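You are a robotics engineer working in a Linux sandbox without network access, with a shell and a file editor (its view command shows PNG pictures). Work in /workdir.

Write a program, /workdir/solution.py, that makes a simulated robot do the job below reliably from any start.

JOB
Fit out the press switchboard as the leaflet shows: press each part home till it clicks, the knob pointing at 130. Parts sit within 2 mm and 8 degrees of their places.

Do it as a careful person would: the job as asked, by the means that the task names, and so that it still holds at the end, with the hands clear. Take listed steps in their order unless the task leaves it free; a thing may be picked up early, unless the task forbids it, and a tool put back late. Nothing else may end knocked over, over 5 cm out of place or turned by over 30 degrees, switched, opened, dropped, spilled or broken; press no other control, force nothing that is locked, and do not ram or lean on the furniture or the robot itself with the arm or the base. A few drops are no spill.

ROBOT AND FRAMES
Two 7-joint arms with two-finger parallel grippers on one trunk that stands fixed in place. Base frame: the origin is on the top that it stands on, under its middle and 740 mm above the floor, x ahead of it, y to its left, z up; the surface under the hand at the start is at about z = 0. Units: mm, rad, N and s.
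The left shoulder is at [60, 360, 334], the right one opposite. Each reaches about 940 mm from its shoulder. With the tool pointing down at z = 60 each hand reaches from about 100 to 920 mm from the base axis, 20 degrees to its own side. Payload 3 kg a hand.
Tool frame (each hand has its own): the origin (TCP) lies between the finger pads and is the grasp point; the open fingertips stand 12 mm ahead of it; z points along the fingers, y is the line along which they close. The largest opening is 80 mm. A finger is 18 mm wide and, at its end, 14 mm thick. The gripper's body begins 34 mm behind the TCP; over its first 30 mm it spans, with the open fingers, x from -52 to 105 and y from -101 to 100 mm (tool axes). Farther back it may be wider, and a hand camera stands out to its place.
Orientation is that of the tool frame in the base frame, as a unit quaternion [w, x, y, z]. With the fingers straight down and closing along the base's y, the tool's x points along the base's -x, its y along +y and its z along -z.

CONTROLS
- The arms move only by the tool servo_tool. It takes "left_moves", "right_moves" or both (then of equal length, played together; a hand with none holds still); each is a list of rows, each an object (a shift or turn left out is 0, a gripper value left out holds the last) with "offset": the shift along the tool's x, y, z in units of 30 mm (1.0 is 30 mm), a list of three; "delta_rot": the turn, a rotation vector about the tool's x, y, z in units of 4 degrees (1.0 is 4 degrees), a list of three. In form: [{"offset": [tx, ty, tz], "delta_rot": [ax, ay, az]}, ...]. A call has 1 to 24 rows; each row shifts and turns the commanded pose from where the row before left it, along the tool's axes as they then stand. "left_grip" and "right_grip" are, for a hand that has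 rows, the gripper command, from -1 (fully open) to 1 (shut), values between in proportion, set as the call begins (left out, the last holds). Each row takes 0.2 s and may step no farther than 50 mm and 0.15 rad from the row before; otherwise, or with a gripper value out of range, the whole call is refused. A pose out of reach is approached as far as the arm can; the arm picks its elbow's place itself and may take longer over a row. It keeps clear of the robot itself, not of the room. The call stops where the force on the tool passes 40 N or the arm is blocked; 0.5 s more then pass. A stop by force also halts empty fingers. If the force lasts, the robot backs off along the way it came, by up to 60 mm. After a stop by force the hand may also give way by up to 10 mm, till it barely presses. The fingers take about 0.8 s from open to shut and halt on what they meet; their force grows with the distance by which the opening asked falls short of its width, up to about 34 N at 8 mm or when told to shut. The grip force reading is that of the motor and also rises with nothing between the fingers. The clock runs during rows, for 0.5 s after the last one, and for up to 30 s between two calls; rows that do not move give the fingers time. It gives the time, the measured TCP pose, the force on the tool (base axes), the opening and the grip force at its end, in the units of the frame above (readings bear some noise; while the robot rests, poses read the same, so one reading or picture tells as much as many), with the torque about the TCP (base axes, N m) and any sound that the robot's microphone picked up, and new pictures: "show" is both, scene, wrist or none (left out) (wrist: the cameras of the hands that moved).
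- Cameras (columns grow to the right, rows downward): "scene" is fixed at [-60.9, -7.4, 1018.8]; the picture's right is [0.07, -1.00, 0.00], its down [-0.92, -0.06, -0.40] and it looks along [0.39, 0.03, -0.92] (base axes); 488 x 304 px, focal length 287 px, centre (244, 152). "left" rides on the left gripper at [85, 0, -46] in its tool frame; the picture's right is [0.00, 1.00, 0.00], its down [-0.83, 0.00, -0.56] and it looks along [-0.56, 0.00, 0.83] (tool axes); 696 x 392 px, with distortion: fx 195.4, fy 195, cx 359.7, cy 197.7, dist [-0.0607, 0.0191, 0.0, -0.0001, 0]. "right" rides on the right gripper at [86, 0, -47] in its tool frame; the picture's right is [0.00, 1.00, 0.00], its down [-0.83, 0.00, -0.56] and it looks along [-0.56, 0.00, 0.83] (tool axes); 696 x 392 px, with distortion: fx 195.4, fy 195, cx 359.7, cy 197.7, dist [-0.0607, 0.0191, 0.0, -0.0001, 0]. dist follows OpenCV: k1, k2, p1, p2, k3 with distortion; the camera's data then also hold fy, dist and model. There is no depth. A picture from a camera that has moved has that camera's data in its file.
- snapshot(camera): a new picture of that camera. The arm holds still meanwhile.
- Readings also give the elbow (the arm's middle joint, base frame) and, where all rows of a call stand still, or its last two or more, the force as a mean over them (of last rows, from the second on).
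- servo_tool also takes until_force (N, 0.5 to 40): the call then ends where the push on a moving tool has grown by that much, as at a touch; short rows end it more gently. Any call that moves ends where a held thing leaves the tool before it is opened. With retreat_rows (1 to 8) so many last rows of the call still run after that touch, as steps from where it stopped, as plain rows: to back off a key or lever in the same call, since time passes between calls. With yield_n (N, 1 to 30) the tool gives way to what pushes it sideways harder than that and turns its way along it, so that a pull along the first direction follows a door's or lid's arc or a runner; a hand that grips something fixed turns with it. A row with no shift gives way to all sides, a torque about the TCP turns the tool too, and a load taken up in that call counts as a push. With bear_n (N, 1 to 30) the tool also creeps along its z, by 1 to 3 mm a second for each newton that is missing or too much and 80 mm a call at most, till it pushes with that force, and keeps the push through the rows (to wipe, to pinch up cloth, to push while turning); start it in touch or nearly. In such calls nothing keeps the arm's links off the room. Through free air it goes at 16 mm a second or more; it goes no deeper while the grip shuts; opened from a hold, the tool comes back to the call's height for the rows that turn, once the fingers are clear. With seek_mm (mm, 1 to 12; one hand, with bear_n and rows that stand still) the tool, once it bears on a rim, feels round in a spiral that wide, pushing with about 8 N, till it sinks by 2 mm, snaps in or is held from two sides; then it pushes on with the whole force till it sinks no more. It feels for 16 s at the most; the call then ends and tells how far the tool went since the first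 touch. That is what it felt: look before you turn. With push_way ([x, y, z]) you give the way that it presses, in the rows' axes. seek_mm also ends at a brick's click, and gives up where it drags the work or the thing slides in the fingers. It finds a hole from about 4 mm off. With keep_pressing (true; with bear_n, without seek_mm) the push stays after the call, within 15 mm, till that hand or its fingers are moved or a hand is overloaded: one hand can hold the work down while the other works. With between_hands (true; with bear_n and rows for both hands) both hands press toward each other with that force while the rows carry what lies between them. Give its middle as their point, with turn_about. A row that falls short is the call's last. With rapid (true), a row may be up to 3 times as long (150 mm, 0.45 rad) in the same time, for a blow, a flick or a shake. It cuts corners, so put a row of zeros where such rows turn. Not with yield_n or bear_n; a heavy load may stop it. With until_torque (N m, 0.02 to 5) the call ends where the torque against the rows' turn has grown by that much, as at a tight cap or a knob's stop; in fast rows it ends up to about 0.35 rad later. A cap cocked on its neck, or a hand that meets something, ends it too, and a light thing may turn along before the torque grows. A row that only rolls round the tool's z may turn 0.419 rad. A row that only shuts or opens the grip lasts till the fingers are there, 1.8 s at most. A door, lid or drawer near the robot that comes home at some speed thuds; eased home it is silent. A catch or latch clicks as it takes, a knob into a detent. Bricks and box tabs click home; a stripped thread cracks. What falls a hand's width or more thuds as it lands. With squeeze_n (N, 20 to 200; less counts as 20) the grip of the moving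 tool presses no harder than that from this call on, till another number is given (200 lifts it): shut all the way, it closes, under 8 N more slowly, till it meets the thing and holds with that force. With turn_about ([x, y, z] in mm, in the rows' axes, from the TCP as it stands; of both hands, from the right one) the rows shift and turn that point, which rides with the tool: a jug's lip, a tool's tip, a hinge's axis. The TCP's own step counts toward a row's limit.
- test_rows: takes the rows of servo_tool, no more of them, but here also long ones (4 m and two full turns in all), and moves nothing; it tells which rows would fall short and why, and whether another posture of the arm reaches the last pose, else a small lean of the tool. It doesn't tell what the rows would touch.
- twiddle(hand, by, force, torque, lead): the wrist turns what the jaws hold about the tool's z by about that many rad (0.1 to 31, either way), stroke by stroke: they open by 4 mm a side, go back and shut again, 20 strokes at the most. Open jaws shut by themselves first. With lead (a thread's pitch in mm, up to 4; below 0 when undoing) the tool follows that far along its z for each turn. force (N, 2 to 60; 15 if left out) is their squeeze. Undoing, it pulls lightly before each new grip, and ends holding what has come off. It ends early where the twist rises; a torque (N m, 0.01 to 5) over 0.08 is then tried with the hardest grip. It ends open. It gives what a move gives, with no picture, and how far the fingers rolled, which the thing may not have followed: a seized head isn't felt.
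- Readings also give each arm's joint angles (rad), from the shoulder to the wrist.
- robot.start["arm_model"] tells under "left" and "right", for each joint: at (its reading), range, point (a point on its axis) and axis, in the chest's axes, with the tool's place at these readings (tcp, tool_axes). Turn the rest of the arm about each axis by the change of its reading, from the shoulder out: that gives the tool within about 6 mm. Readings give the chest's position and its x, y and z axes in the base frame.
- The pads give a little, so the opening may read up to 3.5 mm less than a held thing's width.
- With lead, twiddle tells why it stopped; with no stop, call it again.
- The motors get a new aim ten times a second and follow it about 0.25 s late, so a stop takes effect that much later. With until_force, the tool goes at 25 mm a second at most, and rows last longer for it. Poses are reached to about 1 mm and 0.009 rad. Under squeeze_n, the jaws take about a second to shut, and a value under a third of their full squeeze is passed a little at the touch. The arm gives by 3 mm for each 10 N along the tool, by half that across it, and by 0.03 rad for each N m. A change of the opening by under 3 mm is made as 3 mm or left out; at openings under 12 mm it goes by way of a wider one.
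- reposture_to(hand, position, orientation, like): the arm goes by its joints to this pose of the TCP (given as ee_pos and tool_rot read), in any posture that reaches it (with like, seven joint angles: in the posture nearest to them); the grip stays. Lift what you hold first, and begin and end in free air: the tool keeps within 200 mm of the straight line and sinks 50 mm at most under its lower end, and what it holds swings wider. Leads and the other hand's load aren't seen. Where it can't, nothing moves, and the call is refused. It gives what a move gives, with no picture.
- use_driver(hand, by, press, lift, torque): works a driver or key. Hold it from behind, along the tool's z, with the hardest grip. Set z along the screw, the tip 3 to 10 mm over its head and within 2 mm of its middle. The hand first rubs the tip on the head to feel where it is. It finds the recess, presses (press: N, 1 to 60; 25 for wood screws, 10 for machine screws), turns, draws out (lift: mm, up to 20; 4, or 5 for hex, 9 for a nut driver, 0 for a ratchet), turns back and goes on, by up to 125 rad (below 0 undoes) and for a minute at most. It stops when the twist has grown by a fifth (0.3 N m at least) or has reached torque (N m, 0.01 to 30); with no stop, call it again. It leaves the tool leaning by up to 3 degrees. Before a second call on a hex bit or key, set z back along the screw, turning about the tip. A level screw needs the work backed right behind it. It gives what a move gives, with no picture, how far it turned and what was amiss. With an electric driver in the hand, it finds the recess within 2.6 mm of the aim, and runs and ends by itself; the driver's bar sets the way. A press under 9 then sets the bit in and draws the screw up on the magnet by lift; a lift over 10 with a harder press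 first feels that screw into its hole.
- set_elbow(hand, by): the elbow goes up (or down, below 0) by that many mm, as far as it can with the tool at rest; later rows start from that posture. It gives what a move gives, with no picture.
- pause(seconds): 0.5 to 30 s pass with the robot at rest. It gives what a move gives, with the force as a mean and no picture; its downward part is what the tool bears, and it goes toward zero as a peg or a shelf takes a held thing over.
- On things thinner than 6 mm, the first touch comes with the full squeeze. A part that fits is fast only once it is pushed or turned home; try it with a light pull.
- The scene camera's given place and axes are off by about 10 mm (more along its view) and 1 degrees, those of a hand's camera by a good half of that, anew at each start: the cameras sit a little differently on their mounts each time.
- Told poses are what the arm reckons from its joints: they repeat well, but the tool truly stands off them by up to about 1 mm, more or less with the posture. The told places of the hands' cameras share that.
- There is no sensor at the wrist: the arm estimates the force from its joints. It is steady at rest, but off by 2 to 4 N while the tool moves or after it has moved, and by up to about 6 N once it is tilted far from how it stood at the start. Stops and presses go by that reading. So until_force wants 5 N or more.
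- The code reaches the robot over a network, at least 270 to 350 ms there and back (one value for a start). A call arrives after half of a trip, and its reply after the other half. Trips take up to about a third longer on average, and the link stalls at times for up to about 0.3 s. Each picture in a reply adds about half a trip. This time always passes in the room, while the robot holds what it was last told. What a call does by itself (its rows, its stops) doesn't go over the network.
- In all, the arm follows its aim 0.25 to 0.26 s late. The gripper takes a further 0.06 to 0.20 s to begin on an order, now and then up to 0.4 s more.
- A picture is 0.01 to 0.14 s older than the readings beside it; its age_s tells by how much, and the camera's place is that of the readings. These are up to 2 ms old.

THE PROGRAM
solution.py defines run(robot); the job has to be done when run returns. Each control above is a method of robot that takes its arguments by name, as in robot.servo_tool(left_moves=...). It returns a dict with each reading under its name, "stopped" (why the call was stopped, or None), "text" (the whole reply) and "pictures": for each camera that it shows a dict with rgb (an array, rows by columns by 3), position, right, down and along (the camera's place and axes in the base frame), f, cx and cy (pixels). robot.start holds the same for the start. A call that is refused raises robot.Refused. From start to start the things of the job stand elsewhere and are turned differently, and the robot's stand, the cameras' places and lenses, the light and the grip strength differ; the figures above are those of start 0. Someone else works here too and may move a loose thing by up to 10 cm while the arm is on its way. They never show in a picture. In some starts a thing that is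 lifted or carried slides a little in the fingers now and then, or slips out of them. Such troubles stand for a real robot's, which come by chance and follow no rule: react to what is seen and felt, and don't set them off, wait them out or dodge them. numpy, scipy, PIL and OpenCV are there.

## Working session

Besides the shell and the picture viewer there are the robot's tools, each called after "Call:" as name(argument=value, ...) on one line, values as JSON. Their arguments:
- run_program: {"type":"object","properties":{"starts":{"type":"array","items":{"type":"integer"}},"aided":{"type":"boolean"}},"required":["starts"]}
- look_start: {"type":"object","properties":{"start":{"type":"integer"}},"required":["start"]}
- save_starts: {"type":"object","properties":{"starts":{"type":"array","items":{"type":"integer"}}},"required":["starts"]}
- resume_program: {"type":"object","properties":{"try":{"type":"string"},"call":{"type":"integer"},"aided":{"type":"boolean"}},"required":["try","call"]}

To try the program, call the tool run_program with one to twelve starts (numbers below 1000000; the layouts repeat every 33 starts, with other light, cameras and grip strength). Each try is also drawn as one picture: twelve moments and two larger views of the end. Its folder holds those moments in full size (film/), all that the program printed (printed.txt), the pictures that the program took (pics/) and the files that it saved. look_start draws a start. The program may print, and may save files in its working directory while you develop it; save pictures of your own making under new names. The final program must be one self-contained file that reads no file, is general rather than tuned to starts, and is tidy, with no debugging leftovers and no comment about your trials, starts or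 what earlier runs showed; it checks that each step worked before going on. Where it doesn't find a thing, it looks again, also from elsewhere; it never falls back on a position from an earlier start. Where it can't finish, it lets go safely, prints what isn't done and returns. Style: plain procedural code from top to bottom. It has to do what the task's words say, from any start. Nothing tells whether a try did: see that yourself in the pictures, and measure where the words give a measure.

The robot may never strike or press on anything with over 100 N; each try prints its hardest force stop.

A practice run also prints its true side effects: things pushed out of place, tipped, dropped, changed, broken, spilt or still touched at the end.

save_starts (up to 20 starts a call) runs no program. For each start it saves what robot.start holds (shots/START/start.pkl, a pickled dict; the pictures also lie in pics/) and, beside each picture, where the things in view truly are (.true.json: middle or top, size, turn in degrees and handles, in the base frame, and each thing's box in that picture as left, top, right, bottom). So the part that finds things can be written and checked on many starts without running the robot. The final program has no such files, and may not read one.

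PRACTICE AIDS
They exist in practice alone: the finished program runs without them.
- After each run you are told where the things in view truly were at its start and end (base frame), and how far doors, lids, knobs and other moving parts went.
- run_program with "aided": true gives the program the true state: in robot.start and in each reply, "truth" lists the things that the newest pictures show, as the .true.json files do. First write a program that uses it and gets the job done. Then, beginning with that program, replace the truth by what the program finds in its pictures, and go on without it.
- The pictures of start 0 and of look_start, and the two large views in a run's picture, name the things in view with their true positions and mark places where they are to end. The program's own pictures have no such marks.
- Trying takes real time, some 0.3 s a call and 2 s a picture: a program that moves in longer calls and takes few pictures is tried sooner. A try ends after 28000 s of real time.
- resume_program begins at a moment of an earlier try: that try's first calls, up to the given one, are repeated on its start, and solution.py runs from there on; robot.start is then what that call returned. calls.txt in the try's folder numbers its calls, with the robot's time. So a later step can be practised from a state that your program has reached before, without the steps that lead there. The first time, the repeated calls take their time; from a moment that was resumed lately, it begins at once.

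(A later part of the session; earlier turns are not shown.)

```bash
cd /workdir && cat dev/p3_arm.py
```

```text
# ---------------------------------------------------------------- the arms' geometry

SHOULDER = {"left": np.array([60.0, 360.0, 334.0]), "right": np.array([60.0, -360.0, 334.0])}
SENSE = {"left": np.array([-1, 1, -1, 1, -1, 1, -1.0]), "right": np.ones(7)}
UPPER_ARM, FOREARM, WRIST = np.array([82.5, 0, 316]), np.array([-82.5, 0, 384]), np.array([-88.0, 0, 207])
JOINT_LOW = np.array([-2.862, -1.728, -2.862, 0.105, -2.862, -0.576, -3.648])
JOINT_HIGH = np.array([2.862, 1.728, 2.862, 3.037, 2.862, 2.6, 2.077])
PARKED = np.array([-1.1, -0.65, 0.0, 2.4, 0.0, 1.39, -0.8])
CAMERA = pose([85, 0, -46], np.array([[0, 1, 0], [-0.8266, 0, -0.5628], [-0.5628, 0, 0.8266]]).T)

# Balls (x, y, z, radius) that cover the links, each in the frame that it rides on.
LINK_BALLS = [np.array(balls, float) for balls in (
    [[-85, 0, -290, 85], [-10, 0, -280, 85], [0, 0, -190, 66], [0, 0, -110, 64]],
    [[0, -60, -10, 66], [0, 60, 0, 66], [0, 0, 0, 62]],
    [[0, 15, 85, 62], [0, 0, 165, 60], [20, 15, 240, 62], [82, 52, 316, 60], [82, -52, 316, 60]],
    [[-65, -15, 75, 62], [-82, 0, 160, 58]],
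    [[0, 45, -160, 48], [0, 80, -85, 42], [0, 70, 0, 56], [0, 0, 0, 56]],
    [[-88, 0, -20, 52], [-88, 0, 25, 48], [-88, 0, 65, 46]],
    [[0, y, z, 30] for y in (-78, -39, 0, 39, 78) for z in (-58, -98)]
    + [[0, 65, -142, 30], [-42, 0, -66, 26], [88, 0, -64, 25], [50, 0, -86, 12]]
    + [[0, y, z, 15] for y in (-52, -18, 18, 52) for z in (-22, 0)])]
RADII = np.concatenate([balls[:, 3] for balls in LINK_BALLS])
LINK_OF = np.concatenate([[i] * len(balls) for i, balls in enumerate(LINK_BALLS)])
SELF_PAIRS = np.nonzero((LINK_OF[None] >= LINK_OF[:, None] + 4) | ((LINK_OF[:, None] == 0) & (LINK_OF[None] == 3)))


def hand_points(width):
    """Points on the two fingers, opened to this width, and on the rest of the hand, in the tool frame."""
    sections = [(12, 7, 0, 13), (9.5, 9, 0, 14), (2, 9, 0, 14), (-6, 9, 0, 15), (-15, 10, 9, 21), (-25, 10.5, 12, 26),
                (-34, 10.5, 2, 26)]
    fingers = np.vstack([lattice((-x, 0, x), side * (width / 2 + np.linspace(inner, outer, 3)), [z])
                         for z, x, inner, outer in sections for side in (-1, 1)])
    along = np.linspace(-102, 102, 17)
    ring = np.linspace(0, 2 * np.pi, 12, endpoint=False)
    body = np.vstack([
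        lattice((-17, 0, 17), along, [-34]), lattice((-20, 20), along, (-42, -58, -75, -92, -110)),
        lattice((-52, -42, -33), (-17, -6, 6, 17), [-46]), lattice([-52], (-17, -6, 6, 17), (-58, -70, -83)),
        carry(pose([88, 0, -63], CAMERA[:3, :3]), lattice((-15, 0, 15), (-13, 0, 13), (-13, 0, 13))),
        [[35, 0, -88], [50, 0, -82], [65, 0, -76]],
        np.column_stack([44 * np.cos(ring), 44 * np.sin(ring), np.full(12, -116)])])
    return fingers, body


def link_frames(hand, joints):
    """Places and axes of the links, from the foot to the tool, for postures (n, 7)."""
    q = np.atleast_2d(joints) * SENSE[hand]
    shoulder = np.broadcast_to(SHOULDER[hand], (len(q), 3))
    first = about(2, q[:, 0])
    upper = first @ about(1, q[:, 1]) @ about(2, q[:, 2])
    elbow = shoulder + upper @ UPPER_ARM
    fore = upper @ about(1, q[:, 3])
    wrist = elbow + fore @ FOREARM
    fifth = fore @ about(2, q[:, 4])
    sixth = fifth @ about(1, q[:, 5])
    return [(shoulder, np.broadcast_to(np.eye(3), first.shape)), (shoulder, first), (shoulder, upper), (elbow, fore),
            (wrist, fifth), (wrist, sixth), (wrist + sixth @ WRIST, sixth @ about(2, q[:, 6]))]


def tool_pose(hand, joints):
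    place, rot = link_frames(hand, joints)[-1]
    return pose(place[0], rot[0])


def ball_places(hand, joints):
    return np.concatenate([place[:, None] + balls[:, :3] @ rot.transpose(0, 2, 1)
                           for (place, rot), balls in zip(link_frames(hand, joints), LINK_BALLS)], 1)


def postures(hand, tool, steps=72):
    """All postures that reach a tool pose, for a row of angles of the last joint."""
    q7 = np.linspace(JOINT_LOW[6] + 0.08, JOINT_HIGH[6] - 0.08, steps) * SENSE[hand][6]
    sixth = tool[:3, :3] @ about(2, -q7)
    reach = tool[:3, 3] - sixth @ WRIST - SHOULDER[hand]
    a, b = np.linalg.norm(UPPER_ARM), np.linalg.norm(FOREARM)
    cos_bend = ((reach ** 2).sum(1) - a * a - b * b) / (2 * a * b)
    q4 = np.arccos(np.clip(cos_bend, -1, 1)) + np.arctan2(82.5, 316) + np.arctan2(82.5, 384)
    in_fore = about(1, -q4) @ UPPER_ARM + FOREARM
    in_sixth = np.einsum("nji,nj->ni", sixth, reach)
    sin5 = -in_sixth[:, 1] / in_fore[:, 0]
    valid = (np.abs(cos_bend) < 1) & (np.abs(sin5) < 1)
    q4, q7, sixth, in_fore, in_sixth, sin5 = (v[valid] for v in (q4, q7, sixth, in_fore, in_sixth, sin5))
    found = []
    for q5 in (np.arcsin(sin5), np.pi - np.arcsin(sin5)):
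        q6 = np.arctan2(in_fore[:, 0] * np.cos(q5), in_fore[:, 2]) - np.arctan2(in_sixth[:, 0], in_sixth[:, 2])
        upper = sixth @ about(1, -q6) @ about(2, -q5) @ about(1, -q4)
        for s in (1, -1):
            found.append(np.column_stack([
                np.arctan2(s * upper[:, 1, 2], s * upper[:, 0, 2]), s * np.arccos(np.clip(upper[:, 2, 2], -1, 1)),
                np.arctan2(s * upper[:, 2, 1], -s * upper[:, 2, 0]), q4, q5, q6, q7]))
    q = np.vstack(found) * SENSE[hand]
    q[:, :6] = (q[:, :6] + np.pi) % (2 * np.pi) - np.pi
    return q[np.all((q > JOINT_LOW + 0.05) & (q < JOINT_HIGH - 0.05), axis=1)]


def joints_of(job, hand):
    return np.array(job["now"][hand + "_joint angles"])


def other(hand):
    return HANDS[1 - HANDS.index(hand)]


def room_left(hand, joints, blocks, other_joints, links=7):
    """Least distance of the arm's first links from the room, and of the arm from itself and the other arm."""
    balls = ball_places(hand, joints).astype(np.float32)
    moving = (LINK_OF > 1) & (LINK_OF < links)
    to_room = clearance(balls[:, moving], blocks, RADII[moving])
    i, j = SELF_PAIRS
    to_self = (np.linalg.norm(balls[:, i] - balls[:, j], axis=2) - RADII[i] - RADII[j]).min(1)
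    others = ball_places(other(hand), other_joints)[0].astype(np.float32)
    squares = (balls ** 2).sum(2)[:, :, None] + (others ** 2).sum(1) - 2 * balls @ others.T
    to_other = (np.sqrt(np.maximum(squares, 0)) - RADII[:, None] - RADII).min((1, 2))
    return to_room, np.minimum(to_self, to_other - 10)


def strain(hand, joints, blocks):
    """How awkward postures are: near limits, stretched, elbow low or close to something. Infinite if unsafe."""
    to_room, to_robot = room_left(hand, joints, blocks, PARKED, links=6)
    margin = np.minimum(joints - JOINT_LOW, JOINT_HIGH - joints)
    elbow_height = link_frames(hand, joints)[3][0][:, 2]
    cost = (np.maximum(0, 1 - margin / 0.35) ** 2).sum(1) * 2 + np.maximum(0, 1.2 - joints[:, 3]) * 3
    cost += np.maximum(0, 560 - elbow_height) / 200 + 0.1 * joints[:, 2] ** 2 + 0.05 * joints[:, 4] ** 2
    cost += np.maximum(0, 45 - to_room) / 25 + np.maximum(0, 45 - to_robot) / 25
    return np.where((to_room > 12) & (to_robot > 12), cost, np.inf)


def best_posture(hand, tools, blocks, near=None):
    """The posture at the first of some nearby tool poses from which the rest are reached most easily; its cost."""
    cost = later = None
    for tool in tools[::-1]:
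        q = postures(hand, tool)
        if not len(q):
            return None, np.inf
        own = strain(hand, q, blocks)
        if later is not None:
            change = np.abs(q[:, None] - later[None]).max(2)
            own = np.maximum(own, np.where(change < 0.7, cost + np.maximum(0, change - 0.3) * 3, np.inf).min(1))
        cost, later = own, q
    total = cost if near is None else cost + 0.25 * np.linalg.norm(later - near, axis=1)
    best = total.argmin()
    return (later[best], total[best]) if np.isfinite(total[best]) else (None, np.inf)


# ---------------------------------------------------------------- moving

def measured(job, hand):
    w, x, y, z = job["now"][hand + "_tool_rot"]
    return pose(job["now"][hand + "_ee_pos"] + job["shift"][hand], Rotation.from_quat([x, y, z, w]).as_matrix())


def opening(job, hand):
    return job["now"][hand + "_gripper_width"]


def note_reply(job, hand, reply, aim):
    """Keep a reply and the pose that the hand is now told to hold; True if it got there."""
    job["now"] = reply
    if reply.get("heard"):
        job["heard"].append(str(reply["heard"]))
    distance, angle = gap(aim, measured(job, hand))
    arrived = not reply["stopped"] and distance < 4 and angle < 0.04
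    job["aim"][hand] = aim if arrived else measured(job, hand)
    return arrived


def move(job, hand, goal, step=20.0, **options):
    """Move the tool on a straight line, by step mm a row; True if it got there."""
    start = job["aim"][hand]
    distance, angle = gap(start, goal)
    count = int(np.clip(np.ceil(max(distance / step, angle / 0.1)), 1, 24))
    twist = turn_vector(start[:3, :3].T @ goal[:3, :3]) / count
    stride = start[:3, :3].T @ (goal[:3, 3] - start[:3, 3]) / count
    rows = [{"offset": (turn(-k * twist) @ stride / 30).tolist(), "delta_rot": (np.degrees(twist) / 4).tolist()}
            for k in range(count)]
    return note_reply(job, hand, job["robot"].servo_tool(**{hand + "_moves": rows}, **options), goal)


def hold_still(job, hand, rows=1, **options):
    return note_reply(job, hand, job["robot"].servo_tool(**{hand + "_moves": [{}] * rows}, **options), job["aim"][hand])


def set_opening(job, hand, width, **options):
    hold_still(job, hand, **{hand + "_grip": float(np.clip(1 - width / 40, -1, 1))}, **options)


def path_room(job, hand, starts, ends, blocks):
    """Least clearance, beyond what its ends have, along each straight way through the joints."""
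    share = np.linspace(0, 1, 15)[None, :, None]
    q = (starts[:, None] * (1 - share) + ends[:, None] * share).reshape(-1, 7)
    to_room, to_robot = room_left(hand, q, blocks, joints_of(job, other(hand)))
    if job["held"][hand]:
        place, rot = link_frames(hand, q)[-1]
        to_room = np.minimum(to_room, clearance((place + rot[:, :, 2] * 10)[:, None], blocks, 40.0))
    spare = []
    for room, wanted in ((to_room, 30), (to_robot, 18)):
        room = room.reshape(len(starts), -1)
        easing = np.minimum(room[:, :1] - 3 + 60 * share[..., 0], room[:, -1:] - 3 + 60 * (1 - share[..., 0]))
        spare.append((room - np.minimum(wanted, easing)).min(1))
    return np.minimum(*spare)


def find_path(job, hand, start, goal, blocks):
    """Postures to go through, the goal last, so that the arm keeps clear; None if there is no way."""
    if path_room(job, hand, start[None], goal[None], blocks)[0] >= 0:
        return [goal]
    random = np.random.default_rng(0)
    easy = np.array([0, -0.3, 0, 2.0, 0, 1.3, 0])
    from_start, to_goal = [], []
    for spread in (0.2, 0.35, 0.5, 0.7, 0.9):
        share, lift = random.uniform(0, 1, (2, 80, 1))
        via = start * (1 - share) + goal * share
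        via += (easy - via) * lift * [0, 1, 0.6, 1, 0.6, 1, 0] + random.normal(0, spread, via.shape) * 0.6
        via = np.clip(via, JOINT_LOW + 0.15, JOINT_HIGH - 0.15)
        to_room, to_robot = room_left(hand, via, blocks, joints_of(job, other(hand)))
        via = via[(to_room > 50) & (to_robot > 25)]
        if not len(via):
            continue
        first = path_room(job, hand, np.tile(start, (len(via), 1)), via, blocks) >= 0
        second = path_room(job, hand, via, np.tile(goal, (len(via), 1)), blocks) >= 0
        if np.any(first & second):
            return [min(via[first & second], key=lambda v: np.linalg.norm(v - start) + np.linalg.norm(v - goal)), goal]
        from_start += list(via[first])
        to_goal += list(via[second])
        pairs = sorted(itertools.product(from_start, to_goal), key=lambda p: np.linalg.norm(p[0] - p[1]))[:60]
        if pairs:
            free = path_room(job, hand, *np.array(pairs).transpose(1, 0, 2), blocks) >= 0
            if free.any():
                return [*pairs[free.argmax()], goal]
    return None


def swing(job, hand, joints, tool):
    """One move by the joints, halved while the tool would stray far from a straight line."""
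    start = joints_of(job, hand)
    places = link_frames(hand, np.linspace(start, joints, 9))[-1][0]
    stray = np.linalg.norm(places - np.linspace(places[0], places[-1], 9), axis=1).max()
    if stray > 150 or places[:, 2].min() < min(places[0, 2], places[-1, 2]) - 35:
        middle = (start + joints) / 2
        if not swing(job, hand, middle, tool_pose(hand, middle)):
            return False
    x, y, z, w = Rotation.from_matrix(tool[:3, :3]).as_quat().tolist()
    try:
        reply = job["robot"].reposture_to(hand=hand, position=(tool[:3, 3] - job["shift"][hand]).tolist(),
                                          orientation=[w, x, y, z], like=joints.tolist())
    except job["robot"].Refused as refusal:
        log(job, "refused", hand, np.round(start, 2), np.round(joints, 2), refusal)  # DEV
        return False
    if np.abs(np.array(reply[hand + "_joint angles"]) - joints).max() > 0.3 or reply["stopped"]:  # DEV
        log(job, "swing differs", hand, np.round(joints, 2), reply[hand + "_joint angles"], reply["stopped"])  # DEV
    return note_reply(job, hand, reply, tool)


def travel(job, hand, joints, tool=None):
    """Bring the arm to a posture through free air, the other arm parked first; True if it got there."""
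    if joints is not PARKED and np.abs(joints_of(job, other(hand)) - PARKED).max() > 0.4:
        travel(job, other(hand), PARKED)
    path = find_path(job, hand, joints_of(job, hand), joints, airspace(job))
    if path is None:
        log(job, "no path", hand, np.round(joints_of(job, hand), 2), np.round(joints, 2))  # DEV
        return False
    tools = [tool_pose(hand, q) for q in path[:-1]] + [tool_pose(hand, joints) if tool is None else tool]
    for q, at in zip(path, tools):
        before = joints_of(job, hand)
        if not swing(job, hand, q, at):
            if job["now"]["stopped"]:
                swing(job, hand, before, tool_pose(hand, before))
            return False
    return True


def viewpoints(job, hand, eye, target, blocks):
    """Ways to hold the camera at eye with the target in view and clear of the fingers, the easiest first."""
    ahead = unit(np.asarray(target, float) - eye)
    base = unit(np.cross(ahead, [0.3, 1, 0.1]))
    found = []
    for roll in np.arange(12) * np.pi / 6:
        right = turn(ahead * roll) @ base
        for nod in (0.05, 0.4):
            camera = pose(eye, np.column_stack([right, np.cross(ahead, right), ahead]) @ about(0, -nod))
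            tool = camera @ inverse(CAMERA)
            tool[:3, :3] = turn(turn_vector(tool[:3, :3]))
            hand_balls = LINK_BALLS[-1]
            if clearance(carry(tool, hand_balls[:, :3]), blocks, hand_balls[:, 3]) < 22:
                continue
            joints, cost = best_posture(hand, [tool], blocks, near=joints_of(job, hand))
            if joints is not None:
                found.append((cost + nod, joints, tool))
    return sorted(found, key=lambda way: way[0])
```

```bash
cd /workdir && cat dev/p4_vision.py
```

```text
# ---------------------------------------------------------------- pictures

TONES = {"panel": (1.66, 0, 0.03), "white": (1.78, 0, 0.02), "label": (1.7, 0.02, 0.04), "mat": (1.49, -0.27, 0),
         "wood": (1.57, 0.28, 0.04), "brown": (1.44, 0.3, -0.03), "brass": (1.5, 0.65, 0.3), "hole": (1.05, 0.08, 0),
         "orange": (1.49, 0.87, 0.14), "blue": (1.5, -0.62, -0.05), "red": (1.4, 0.88, -0.48), "hand": (1.6, 0, 0),
         "green": (1.42, -0.25, 0.7), "black": (1.25, 0, 0), "face": (1.42, 0, 0), "yellow": (1.55, 1.0, 0.55)}
# Gloss fades a colour along a curve in the plane of the two hue axes.
HUES = {"mat": [(-0.33, 0), (-0.17, 0)], "wood": [(0.17, 0.03), (0.3, 0.02), (0.42, 0.09)],
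        "grey": [(-0.02, 0.01), (0.02, 0.04)], "cloth": [(-0.22, -0.1), (-0.4, -0.15)],
        "orange": [(0.3, -0.09), (0.65, 0.03), (1.4, 0.4)], "yellow": [(0.42, 0.2), (1.4, 0.85)],
        "red": [(0.2, -0.2), (0.9, -0.5), (1.3, -0.45)], "green": [(-0.12, 0.25), (-0.2, 0.6), (-0.5, 1.0)],
        "blue": [(-0.47, -0.07), (-1.0, 0)]}
TAKEN_FOR = {"grey": ("panel", "white", "black", "face", "hole", "brown"), "orange": ("brown",), "yellow": ("brass",)}
TONE_AXES = np.array([[0.12, 0.12, 0.12], [0.7, 0, -0.7], [-0.5, 1, -0.5]], np.float32).T
TABLE = box(900, 2400, -30, 0, "wood")
FINGER = [solid(lattice((-9, 9), (0, 14), (-6, 12)), "hand"),
          solid(np.vstack([lattice((-9.5, 9.5), (0, 15), [-6]), lattice((-10.5, 10.5), (12, 26), [-25])]), "hand"),
          solid(np.vstack([lattice((-11, 11), (12, 27), [-25]), lattice((-11, 11), (0, 27), [-36])]), "hand")]


def tone(rgb):
    """Brightness (given little weight), red against blue and green against both, on a log scale."""
    return np.log(np.asarray(rgb, np.float32) + 8) @ TONE_AXES


def told_camera(picture):
    axes = np.column_stack([picture["right"], picture["down"], picture["along"]])
    return pose(picture["position"], turn(turn_vector(axes)))


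def take_view(job, hand):
    picture = job["robot"].snapshot(camera=hand)["pictures"][hand]
    told = shifted(told_camera(picture), job["shift"][hand])
    view = {"hand": hand, "rgb": picture["rgb"].astype(np.float32), "told": told, "tool": told @ job["camera to tool"][hand],
            "width": opening(job, hand), "bend": picture["dist"][:2],
            "focal": np.array([picture["f"], picture["fy"]]), "centre": np.array([picture["cx"], picture["cy"]])}
    keep_view(job, view)  # DEV
    return view


def camera_of(job, view):
    return view["told"] @ job["mount"][view["hand"]]


def bend(view, flat):
    square = np.minimum((flat * flat).sum(-1, keepdims=True), 6)
    return 1 + view["bend"][0] * square + view["bend"][1] * square * square


def project(view, camera, points):
    local = (np.asarray(points, float) - camera[:3, 3]) @ camera[:3, :3]
    flat = local[..., :2] / np.maximum(local[..., 2:], 1)
    return flat * bend(view, flat) * view["focal"] + view["centre"]


def rays_through(view, camera, pixels):
    flat = seen = (pixels - view["centre"]) / view["focal"]
    for _ in range(6):
        flat = seen / bend(view, flat)
    return unit(np.concatenate([flat, np.ones_like(flat[..., :1])], -1)) @ camera[:3, :3].T


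def in_picture(view, pixels, margin=2):
    return np.all((pixels > margin) & (pixels < np.array(view["rgb"].shape[1::-1]) - 1 - margin), axis=-1)


def sample(image, pixels):
    return cv2.remap(image, np.clip(pixels, -9, 9999).astype(np.float32), None, cv2.INTER_LINEAR,
                     borderMode=cv2.BORDER_REPLICATE)


def fingers_of(view):
    return [(FINGER, view["tool"] @ pose([0, side * view["width"] / 2, 0], about(2, (side < 0) * np.pi)))
            for side in (-1, 1)]


def cast(groups, eye, rays):
    """For each ray, the distance to the first solid that it meets and that solid's number (-1 for none)."""
    depth, hit, first = np.full(len(rays), np.inf), np.full(len(rays), -1), 0
    for shapes, frame in groups:
        start, ways = (eye - frame[:3, 3]) @ frame[:3, :3], rays @ frame[:3, :3]
        towards = np.array([shape["middle"] for shape in shapes]) - start
        spare = (towards ** 2).sum(1) - [shape["radius"] ** 2 for shape in shapes]
        close = np.maximum(towards @ ways.T, 0) ** 2 > spare[:, None]
        for k in np.nonzero(close.any(1))[0]:
            which, planes = np.nonzero(close[k])[0], shapes[k]["planes"]
            rate = planes[:, :3] @ ways[which].T + 1e-12
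            reach = -(planes[:, :3] @ start + planes[:, 3])[:, None] / rate
            enter, leave = np.where(rate < 0, reach, -np.inf).max(0), np.where(rate > 0, reach, np.inf).min(0)
            nearer = (enter < leave) & (enter > 0) & (enter < depth[which])
            depth[which[nearer]], hit[which[nearer]] = enter[nearer], first + k
        first += len(shapes)
    return depth, hit


# ---------------------------------------------------------------- fitting shapes to edges

def outline(view, camera, shapes, frame, others, spacing):
    """Points on the visible outlines of some solids, with the change of tone that is expected across them."""
    found = []
    for number, shape in enumerate(shapes):
        points = carry(frame, shape["points"])
        local = (points - camera[:3, 3]) @ camera[:3, :3]
        if local[:, 2].min() < 10:
            continue
        flat = local[:, :2] / local[:, 2:] * view["focal"]
        order = cv2.convexHull(flat.astype(np.float32), returnPoints=False)[:, 0]
        order = np.append(order, order[0])
        run = np.append(0, np.cumsum(np.linalg.norm(np.diff(flat[order], axis=0), axis=1)))
        count = int(np.clip(run[-1] / spacing, 8, 120))
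        marks = (np.arange(count) + 0.5) * run[-1] / count
        side = np.searchsorted(run, marks) - 1
        share = ((marks - run[side]) / (run[side + 1] - run[side]))[:, None]
        a, b = points[order[side]], points[order[side + 1]]
        found.append(np.column_stack([a + (b - a) * share, unit(b - a), np.full((count, 2), (number, run[-1] / count))]))
    found = np.vstack(found) if found else np.zeros((0, 8))
    points, number = found[:, :3], found[:, 6].astype(int)
    pixels = project(view, camera, points)
    normals = unit(project(view, camera, points + 0.05 * found[:, 3:6]) - pixels)[:, ::-1] * [1, -1]
    groups = [(shapes, frame)] + fingers_of(view) + others
    colours = np.array([shape["colour"] for solids, _ in groups for shape in solids] + ["wood"])
    probes = pixels + normals * np.array([-0.6, 1.2, -3.5, 3.5])[:, None, None]
    depth, hit = (v.reshape(4, -1) for v in cast(groups, camera[:3, 3], rays_through(view, camera, probes).reshape(-1, 3)))
    distance = np.linalg.norm(points - camera[:3, 3], axis=1)
    covered = (colours[hit] == "hand") & (depth < distance + 3)
    keep = (hit[0] == number) & (colours[hit[1]] != colours[number]) & ~covered.any(0) & in_picture(view, pixels, 4)
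    keep &= (depth[1] > distance - 4) & (colours[hit[1]] != "hand")
    tones = np.array([TONES[colour] for colour in colours])
    behind = tones[hit[1]]
    if len(points):
        behind = np.where(hit[1][:, None] < 0, tone(sample(view["rgb"], (pixels + 6 * normals)[None])[0]), behind)
    return {"points": points[keep], "pixels": pixels[keep], "normals": normals[keep], "number": number[keep],
            "length": found[keep, 7], "change": (tones[number] - behind)[keep]}


def find_edges(view, edge, reach):
    """How far out along each normal the expected edge is found, and how clearly (0 to 1)."""
    steps = np.arange(-2 * reach - 4, 2 * reach + 4.1) / 2
    along = edge["normals"][:, None, ::-1] * [0.7, -0.7]
    places = edge["pixels"][:, None] + edge["normals"][:, None] * steps[:, None]
    profile = (sample(view["rgb"], places + along) + sample(view["rgb"], places - along)) / 2
    tones = tone(profile)
    change, drop = tones[:, :-4] - tones[:, 4:], np.linalg.norm(profile[:, :-4] - profile[:, 4:], axis=2)
    size = np.linalg.norm(change, axis=2)
    likeness = np.maximum((change * unit(edge["change"])[:, None]).sum(2) / (size + 1e-6), 0)
    peak = (drop[:, 1:-1] >= drop[:, :-2]) & (drop[:, 1:-1] >= drop[:, 2:])
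    clear = (likeness * size / (size + 0.04 + 0.1 * np.linalg.norm(edge["change"], axis=1)[:, None]))[:, 1:-1] * peak
    best = (clear * np.exp(-0.35 * (steps[3:-3] / reach) ** 2)).argmax(1)
    before, at, after = np.take_along_axis(drop, best[:, None] + np.arange(3), 1).T
    fine = np.clip((after - before) / np.maximum(2 * (2 * at - before - after), 1e-3), -0.5, 0.5)
    return steps[3:-3][best] + fine / 2, clear[np.arange(len(best)), best]


def nudged(frame, change, centre):
    rot = turn(change[3:])
    return pose(centre + rot @ (frame[:3, 3] - centre) + change[:3], rot @ frame[:3, :3])


def fit(job, views, shapes, frame, others, reaches, spread=np.diag([30, 30, 30, 1, 1, 1]), prior=None, calibrate=False):
    """Move some solids onto their edges in the views, searching so many pixels wide in each round.

    The pose is drawn toward the prior; the columns of spread are the shifts and turns by which it may be off.
    With calibrate, the camera's mount is corrected too. Returns the pose, the share of the outline that
    was found and the evidence for the fit.
    """
    prior = frame if prior is None else prior
    slips = np.zeros((len(views), 3))
    size = 12 + 3 * len(views)
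    for reach in reaches:
        rows, errors, clarity, lengths = [np.zeros((0, size))], [[]], [[]], [[]]
        for k, view in enumerate(views):
            camera = shifted(camera_of(job, view), slips[k])
            edge = outline(view, camera, shapes, frame, others, 2 + reach / 3)
            if not len(edge["points"]):
                continue
            offset, clear = find_edges(view, edge, reach)
            moved = project(view, camera, edge["points"][:, None] + 0.1 * np.eye(3)) - edge["pixels"][:, None]
            slope = (moved * edge["normals"][:, None]).sum(2) / 0.1
            row = np.zeros((len(offset), size))
            row[:, :3], row[:, 3:6] = slope, np.cross(edge["points"] - frame[:3, 3], slope)
            if calibrate:
                row[:, 6:9] = -slope @ camera[:3, :3]
                row[:, 9:12] = -np.cross(edge["points"] - camera[:3, 3], slope) @ camera[:3, :3]
            row[:, 12 + 3 * k:15 + 3 * k] = -slope
            for pile, values in ((rows, row), (errors, offset), (clarity, clear), (lengths, edge["length"])):
                pile.append(values)
        rows, errors, clarity, lengths = (np.concatenate(pile) for pile in (rows, errors, clarity, lengths))
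        mount = job["mount"][views[0]["hand"]]
        ties = np.diag([0] * 6 + [1 / 7, 1 / 7, 1 / 14, 80, 80, 80] + [1 / 0.4] * slips.size)
        ties[:6, :6] = np.linalg.inv(spread)
        strayed = ties @ np.concatenate([frame[:3, 3] - prior[:3, 3], turn_vector(frame[:3, :3] @ prior[:3, :3].T),
                                         mount[:3, 3], turn_vector(mount[:3, :3]), slips.ravel()])
        change = np.zeros(size)
        for tolerance in np.maximum(reach * np.array([0.6, 0.4, 0.3, 0.2, 0.15]), 0.5):
            weight = lengths * clarity / (1 + ((errors - rows @ change) / tolerance) ** 2) ** 2
            change = np.linalg.solve(rows.T @ (rows * weight[:, None]) + ties.T @ ties,
                                     rows.T @ (errors * weight) - ties.T @ strayed)
        frame = nudged(frame, change[:6], frame[:3, 3])
        slips += change[12:].reshape(-1, 3)
        if calibrate:
            job["mount"][views[0]["hand"]] = mount @ pose(change[6:9], turn(change[9:12]))
    agreed = clarity * np.exp(-((errors - rows @ change) / 1.0) ** 2)
    return frame, (agreed * lengths).sum() / (lengths.sum() + 20), ((agreed - 0.3) * lengths).sum()


# ---------------------------------------------------------------- the switchboard

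def spot_board(job, view):
    """The switchboard's rough pose, by matching its look from above to a picture, and how well it matches."""
    grid = lattice(np.arange(-120, 121, 4), np.arange(-168, 169, 4), [0]).reshape(61, 85, 3)
    shapes = SWITCHBOARD + UNDERLAY + [TABLE]
    eye = np.array([0, 0, 1e4])
    hit = cast([(shapes, pose())], eye, unit(grid.reshape(-1, 3) - eye))[1]
    pattern = np.array([TONES[shape["colour"]] for shape in shapes], np.float32)[hit].reshape(grid.shape)
    tones, camera = tone(cv2.GaussianBlur(view["rgb"], (0, 0), 1)), camera_of(job, view)
    steps = np.arange(-640, 641, 4.0)
    field = np.stack([*np.meshgrid(steps, steps, indexing="ij"), np.zeros((len(steps),) * 2)], -1)
    found = []
    for yaw in np.radians(np.arange(-40, 41, 2)):
        frame = pose([camera[0, 3], camera[1, 3], PANEL_TOP], about(2, yaw))
        match = cv2.matchTemplate(sample(tones, project(view, camera, carry(frame, field))), pattern, cv2.TM_CCOEFF_NORMED)
        row, column = np.unravel_index(match.argmax(), match.shape)
        found.append((match.max(), pose(carry(frame, field[row + 30, column + 42]) * [1, 1, 0], frame[:3, :3])))
    return max(found, key=lambda entry: entry[0])[::-1]


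# ---------------------------------------------------------------- finding the parts

def bench_of(job):
    """The bench with all that is fixed to it, as groups of solids."""
    return [(SWITCHBOARD + UNDERLAY + [TABLE, LEAFLET], job["board"])]


def scenery(job, without):
    return bench_of(job) + [(SHAPES[part["kind"]], part["pose"]) for part in job["parts"]
                                  if part["pose"] is not None and part is not without]


def seen_at(job, view, pixels, groups):
    """The colour and the place in the switchboard's frame of what the known things would show at some pixels."""
    camera, groups = camera_of(job, view), groups + fingers_of(view)
    rays = rays_through(view, camera, pixels)
    depth, hit = cast(groups, camera[:3, 3], rays)
    colours = np.array([shape["colour"] for shapes, _ in groups for shape in shapes] + ["hand"])[hit]
    return colours, carry(inverse(job["board"]), camera[:3, 3] + rays * np.minimum(depth, 5000)[:, None])


def hue_mask(job, view, hues):
    """Where a picture has one of these hues, once its colour cast is taken from the mat, bench and panel."""
    if "hue" not in view:
        tones = tone(cv2.GaussianBlur(view["rgb"], (0, 0), 0.8))
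        pixels = lattice(*(np.arange(4, size, 8) for size in tones.shape[1::-1]))
        colours, places = seen_at(job, view, pixels, bench_of(job))
        plain = np.isin(colours, ("mat", "wood", "panel")) & np.all(np.abs(places[:, :2] - [-30, 0]) < [190, 460], 1)
        columns, rows = pixels[plain].astype(int).T
        if plain.any():
            tones -= np.median(tones[rows, columns] - [TONES[colour] for colour in colours[plain]], axis=0)
        curves = [np.vstack([np.linspace(a, b, 25) for a, b in zip(way, way[1:])]) for way in HUES.values()]
        cells = lattice(np.arange(150), np.arange(150)) / 50 - 1.5
        table = np.argmin([cKDTree(curve).query(cells)[0] for curve in curves], axis=0).reshape(150, 150)
        index = np.clip(np.round((tones[..., 1:] + 1.5) * 50), 0, 149).astype(int)
        view["hue"], view["brightness"] = table[index[..., 0], index[..., 1]], tones[..., 0]
        view["hue"][(view["hue"] == list(HUES).index("cloth")) & (view["brightness"] > 1.5)] = list(HUES).index("blue")
    return np.isin(view["hue"], [list(HUES).index(hue) for hue in hues])


def patches(job, view, part, hues):
    """The pixels of each patch of some hues that no known thing explains."""
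    darkest, brightest = {"fuse": (1.3, 3), "knob": (0, 1.7)}.get(part["kind"], (0, 3))
    mask = hue_mask(job, view, hues) & (view["brightness"] > darkest) & (view["brightness"] < brightest)
    mask = cv2.morphologyEx(mask.astype(np.uint8), cv2.MORPH_OPEN, np.ones((3, 3), np.uint8))
    pixels = np.argwhere(mask)[:, ::-1]
    colours, places = seen_at(job, view, pixels, scenery(job, part))
    known = np.isin(colours, ["hand", "label", *hues, *(colour for hue in hues for colour in TAKEN_FOR.get(hue, ()))])
    known |= np.any(np.abs(places[:, :2] - [-10, 0]) > [340, 620], axis=1)
    mask[pixels[known, 1], pixels[known, 0]] = 0
    pixels = pixels[~known]
    labels = cv2.connectedComponents(cv2.dilate(mask, np.ones((3, 3), np.uint8)))[1][pixels[:, 1], pixels[:, 0]]
    return [pixels[labels == label] for label in np.nonzero(np.bincount(labels) > 14)[0]]


def sightings(job, views, part):
    """Places where the views agree on something of the part's colour and size, each with a score, best first."""
    hue, height, area = LOOKS[part["kind"]]
    found = []
    for number, view in enumerate(views):
        camera = camera_of(job, view)
        for pixels in patches(job, view, part, [hue]):
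            ray, right, down = rays_through(view, camera, pixels.mean(0) + [[0, 0], [1, 0], [0, 1]])
            distance = (camera[2, 3] - height) / max(-ray[2], 0.05)
            misfit = np.log(len(pixels) * np.linalg.norm(np.cross(right - ray, down - ray)) * distance ** 2 / area) / 0.6
            filled = len(pixels) / (np.pi * cv2.minEnclosingCircle(pixels.astype(np.float32))[1] ** 2)
            quality = np.exp(-misfit ** 2 / 2) * min(1, filled / (0.6 if part["kind"] in ROUND else 0.3)) ** 2
            if hue == "grey":
                brightness = np.median(view["brightness"][pixels[:, 1], pixels[:, 0]])
                quality *= (brightness > 1.54) == (part["kind"] == "fuse")
            if quality > 0.1:
                found.append([*(camera[:3, 3] + ray * distance), quality, number])
    found, places = np.array(found).reshape(-1, 5), []
    for place in found[:, :3]:
        votes = np.zeros((len(views), 2))
        for number, view in enumerate(views):
            camera, own = camera_of(job, view), found[found[:, 4] == number]
            pixel = project(view, camera, place[None])
            weight = min(1, 300 / np.linalg.norm(place - camera[:3, 3])) ** 2 * (unit(camera[:3, 3] - place)[2])
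            vote = (own[:, 3] * np.exp(-(np.linalg.norm(own[:, :3] - place, axis=1) / (12 + height)) ** 2)).max(initial=0)
            hidden = seen_at(job, view, pixel, bench_of(job))[0][0] not in ("mat", "wood")
            votes[number] = vote, weight * (vote > 0.1 or (in_picture(view, pixel, 12)[0] and not hidden))
        places.append((votes[:, 0] @ votes[:, 1] / (votes[:, 1].sum() + 0.3), place))
    places.sort(key=lambda entry: -entry[0])
    return [(score, place) for k, (score, place) in enumerate(places)
            if all(np.linalg.norm(place - better) > 32 for _, better in places[:k])]


def touching_planes(job, views, part, place):
    """Planes (normal, offset) through the cameras that touch the part's patch near a place."""
    planes = []
    for view in views:
        camera = camera_of(job, view)
        distance = np.linalg.norm(place - camera[:3, 3])
        ahead = (place - camera[:3, 3]) / distance
        hues = [LOOKS[part["kind"]][0]] + ["yellow"] * ("lamp" in part["kind"])
        rays = [rays_through(view, camera, pixels) for pixels in patches(job, view, part, hues)]
        spreads = [np.linalg.norm(ray - ahead, axis=1) * distance / HULLS[part["kind"]]["radius"] for ray in rays]
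        weights = [np.exp(-spread ** 2).sum() for spread in spreads]
        rays = [ray[spread < 1.5] for ray, spread, weight in zip(rays, spreads, weights) if weight > max(5, max(weights) / 4)]
        if rays:
            rays = np.vstack(rays)
            sides = np.array([turn(ahead * a) @ unit(np.cross(ahead, [1, 0.3, 0])) for a in np.arange(16) * np.pi / 8])
            normals = unit(sides - ((rays @ sides.T) / (rays @ ahead)[:, None]).max(0)[:, None] * ahead)
            planes.append(np.column_stack([normals, normals @ camera[:3, 3]]))
    return planes


def rough_poses(kind, planes, count):
    """Different poses in which the part's coloured body touches the planes best."""
    body = [shape["points"] for shape in SHAPES[kind] if shape["colour"] == SHAPES[kind][0]["colour"] or "lamp" in kind]
    points = solid(np.vstack(body), None)["points"].astype(np.float32)
    heights = np.linspace(-1, 1, 400)
    axes = about(2, np.arange(400) * np.pi * (3 - 5 ** 0.5)) @ about(1, np.arccos(heights))
    spins = about(2, np.zeros(1) if kind in ROUND else np.arange(18) * np.pi / 18)
    rots = (axes[:, None] @ spins).reshape(-1, 3, 3)
    normals = planes[:, :3]
    room = planes[:, 3] - np.array([((normal @ rots).astype(np.float32) @ points.T).max(1) for normal in normals]).T
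    weight = np.ones_like(room)
    for _ in range(5):
        system = np.einsum("rm,mij->rij", weight, normals[:, :, None] * normals[:, None]) + 1e-6 * np.eye(3)
        places = np.linalg.solve(system, ((weight * room) @ normals)[..., None])[..., 0]
        weight = 1 / (1 + ((places @ normals.T - room) / 2) ** 2)
    cost, found = -np.log(weight).sum(1), []
    for _ in range(count):
        best = cost.argmin()
        found.append(pose(places[best], rots[best]))
        for variant in lookalikes(kind, found[-1]):
            alike = (rots * variant[:3, :3]).sum(1)
            cost[alike[:, 2] > 0.93 if kind in ROUND else alike.sum(1) > 2.85] = np.inf
    return found


def lookalikes(kind, at):
    """Poses in which the part's body has the same outline."""
    middle = pose(SHAPES[kind][0]["middle"])
    flips = (0, np.pi) if kind in ("relay", "timer", "knob", "cover") else (0,)
    spins = np.arange(4) * np.pi / 2 if kind == "timer" else (0,) if kind in ROUND else (0, np.pi)
    return [at @ middle @ pose(rot=about(0, flip) @ about(2, spin)) @ inverse(middle) for flip in flips for spin in spins]


def pointer_turned(job, views, at):
    """The knob's pose, turned about its axis so that its pointer lies on the brightest streak of its top."""
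    angles = np.radians(np.arange(0, 360, 2))
    streaks = carry(at, lattice(np.arange(4, 14), (0, -3.2, 3.2), [20]) @ about(2, angles).transpose(0, 2, 1))
    score = np.zeros(len(angles))
    for view in views:
        camera = camera_of(job, view)
        facing = max(0, unit(camera[:3, 3] - carry(at, [0, 0, 20])) @ at[:3, 2])
        values = tone(sample(view["rgb"], project(view, camera, streaks)))[..., 0].reshape(len(angles), -1, 3)
        score += facing * np.median(values[..., 0] - values[..., 1:].max(2), axis=1)
    return at @ pose(rot=about(2, angles[score.argmax()]))


def resting_poses(board, kind, at):
    """The poses in which the part could lie flat where it is, the most alike first."""
    ways, middle = rest_ways(kind, -at[2, :3]), middle_of(kind, at)
    return [laid(kind, at[:3, :3], way, middle, ground_under(board, middle)) for way in ways[np.argsort(ways @ at[2, :3])]]


def settled_fit(job, views, part, at, reaches):
    """A fit of the whole part, held flat on the ground unless the edges show that it leans."""
    kind, others = part["kind"], scenery(job, part)
    free = fit(job, views, SHAPES[kind], at, others, reaches)
    flat = resting_poses(job["board"], kind, free[0])[0]
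    if gap(flat, free[0])[1] > 0.2 or abs(middle_of(kind, flat)[2] - middle_of(kind, free[0])[2]) > 1.9:
        return free
    flat = fit(job, views, SHAPES[kind], flat, others, (2, 2), np.diag([30, 30, 0.5, 0.004, 0.004, 1]))
    return (*flat[:2], max(flat[2], free[2]) + 8) if flat[1] > free[1] - 0.04 else free


def pose_from_views(job, views, part, place):
    """The part's pose near a place, from two or more views, and the share of its outline that they confirm."""
    kind, others = part["kind"], scenery(job, part)
    planes = touching_planes(job, views, part, place)
    if len(planes) < 2:
        return None, 0
    starts = rough_poses(kind, np.vstack(planes), 6)
    if kind in ROUND:
        starts += resting_poses(job["board"], kind, starts[0])
    plain = SHAPES[kind][:{"relay": 1, "timer": 1, "knob": 3}.get(kind)]
    rough = sorted((fit(job, views, plain, at, others, (5, 3, 2)) for at in starts), key=lambda result: -result[2])
    options = [at for result in rough[:5 if kind == "knob" else 1] for at in lookalikes(kind, result[0])]
    if kind == "knob":
        options = [pointer_turned(job, views, at) for at in options]
    if kind in ("fuse", "cover"):
        options = [max(options, key=lambda at: at[2, 2])]
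    results = sorted((settled_fit(job, views, part, at, (2, 2)) for at in options), key=lambda result: -result[2])
    job["dev"] = [round(r[2]) for r in results if r is results[0] or gap(r[0], results[0][0])[1] > 0.4]  # DEV
    return results[0][:2]
```

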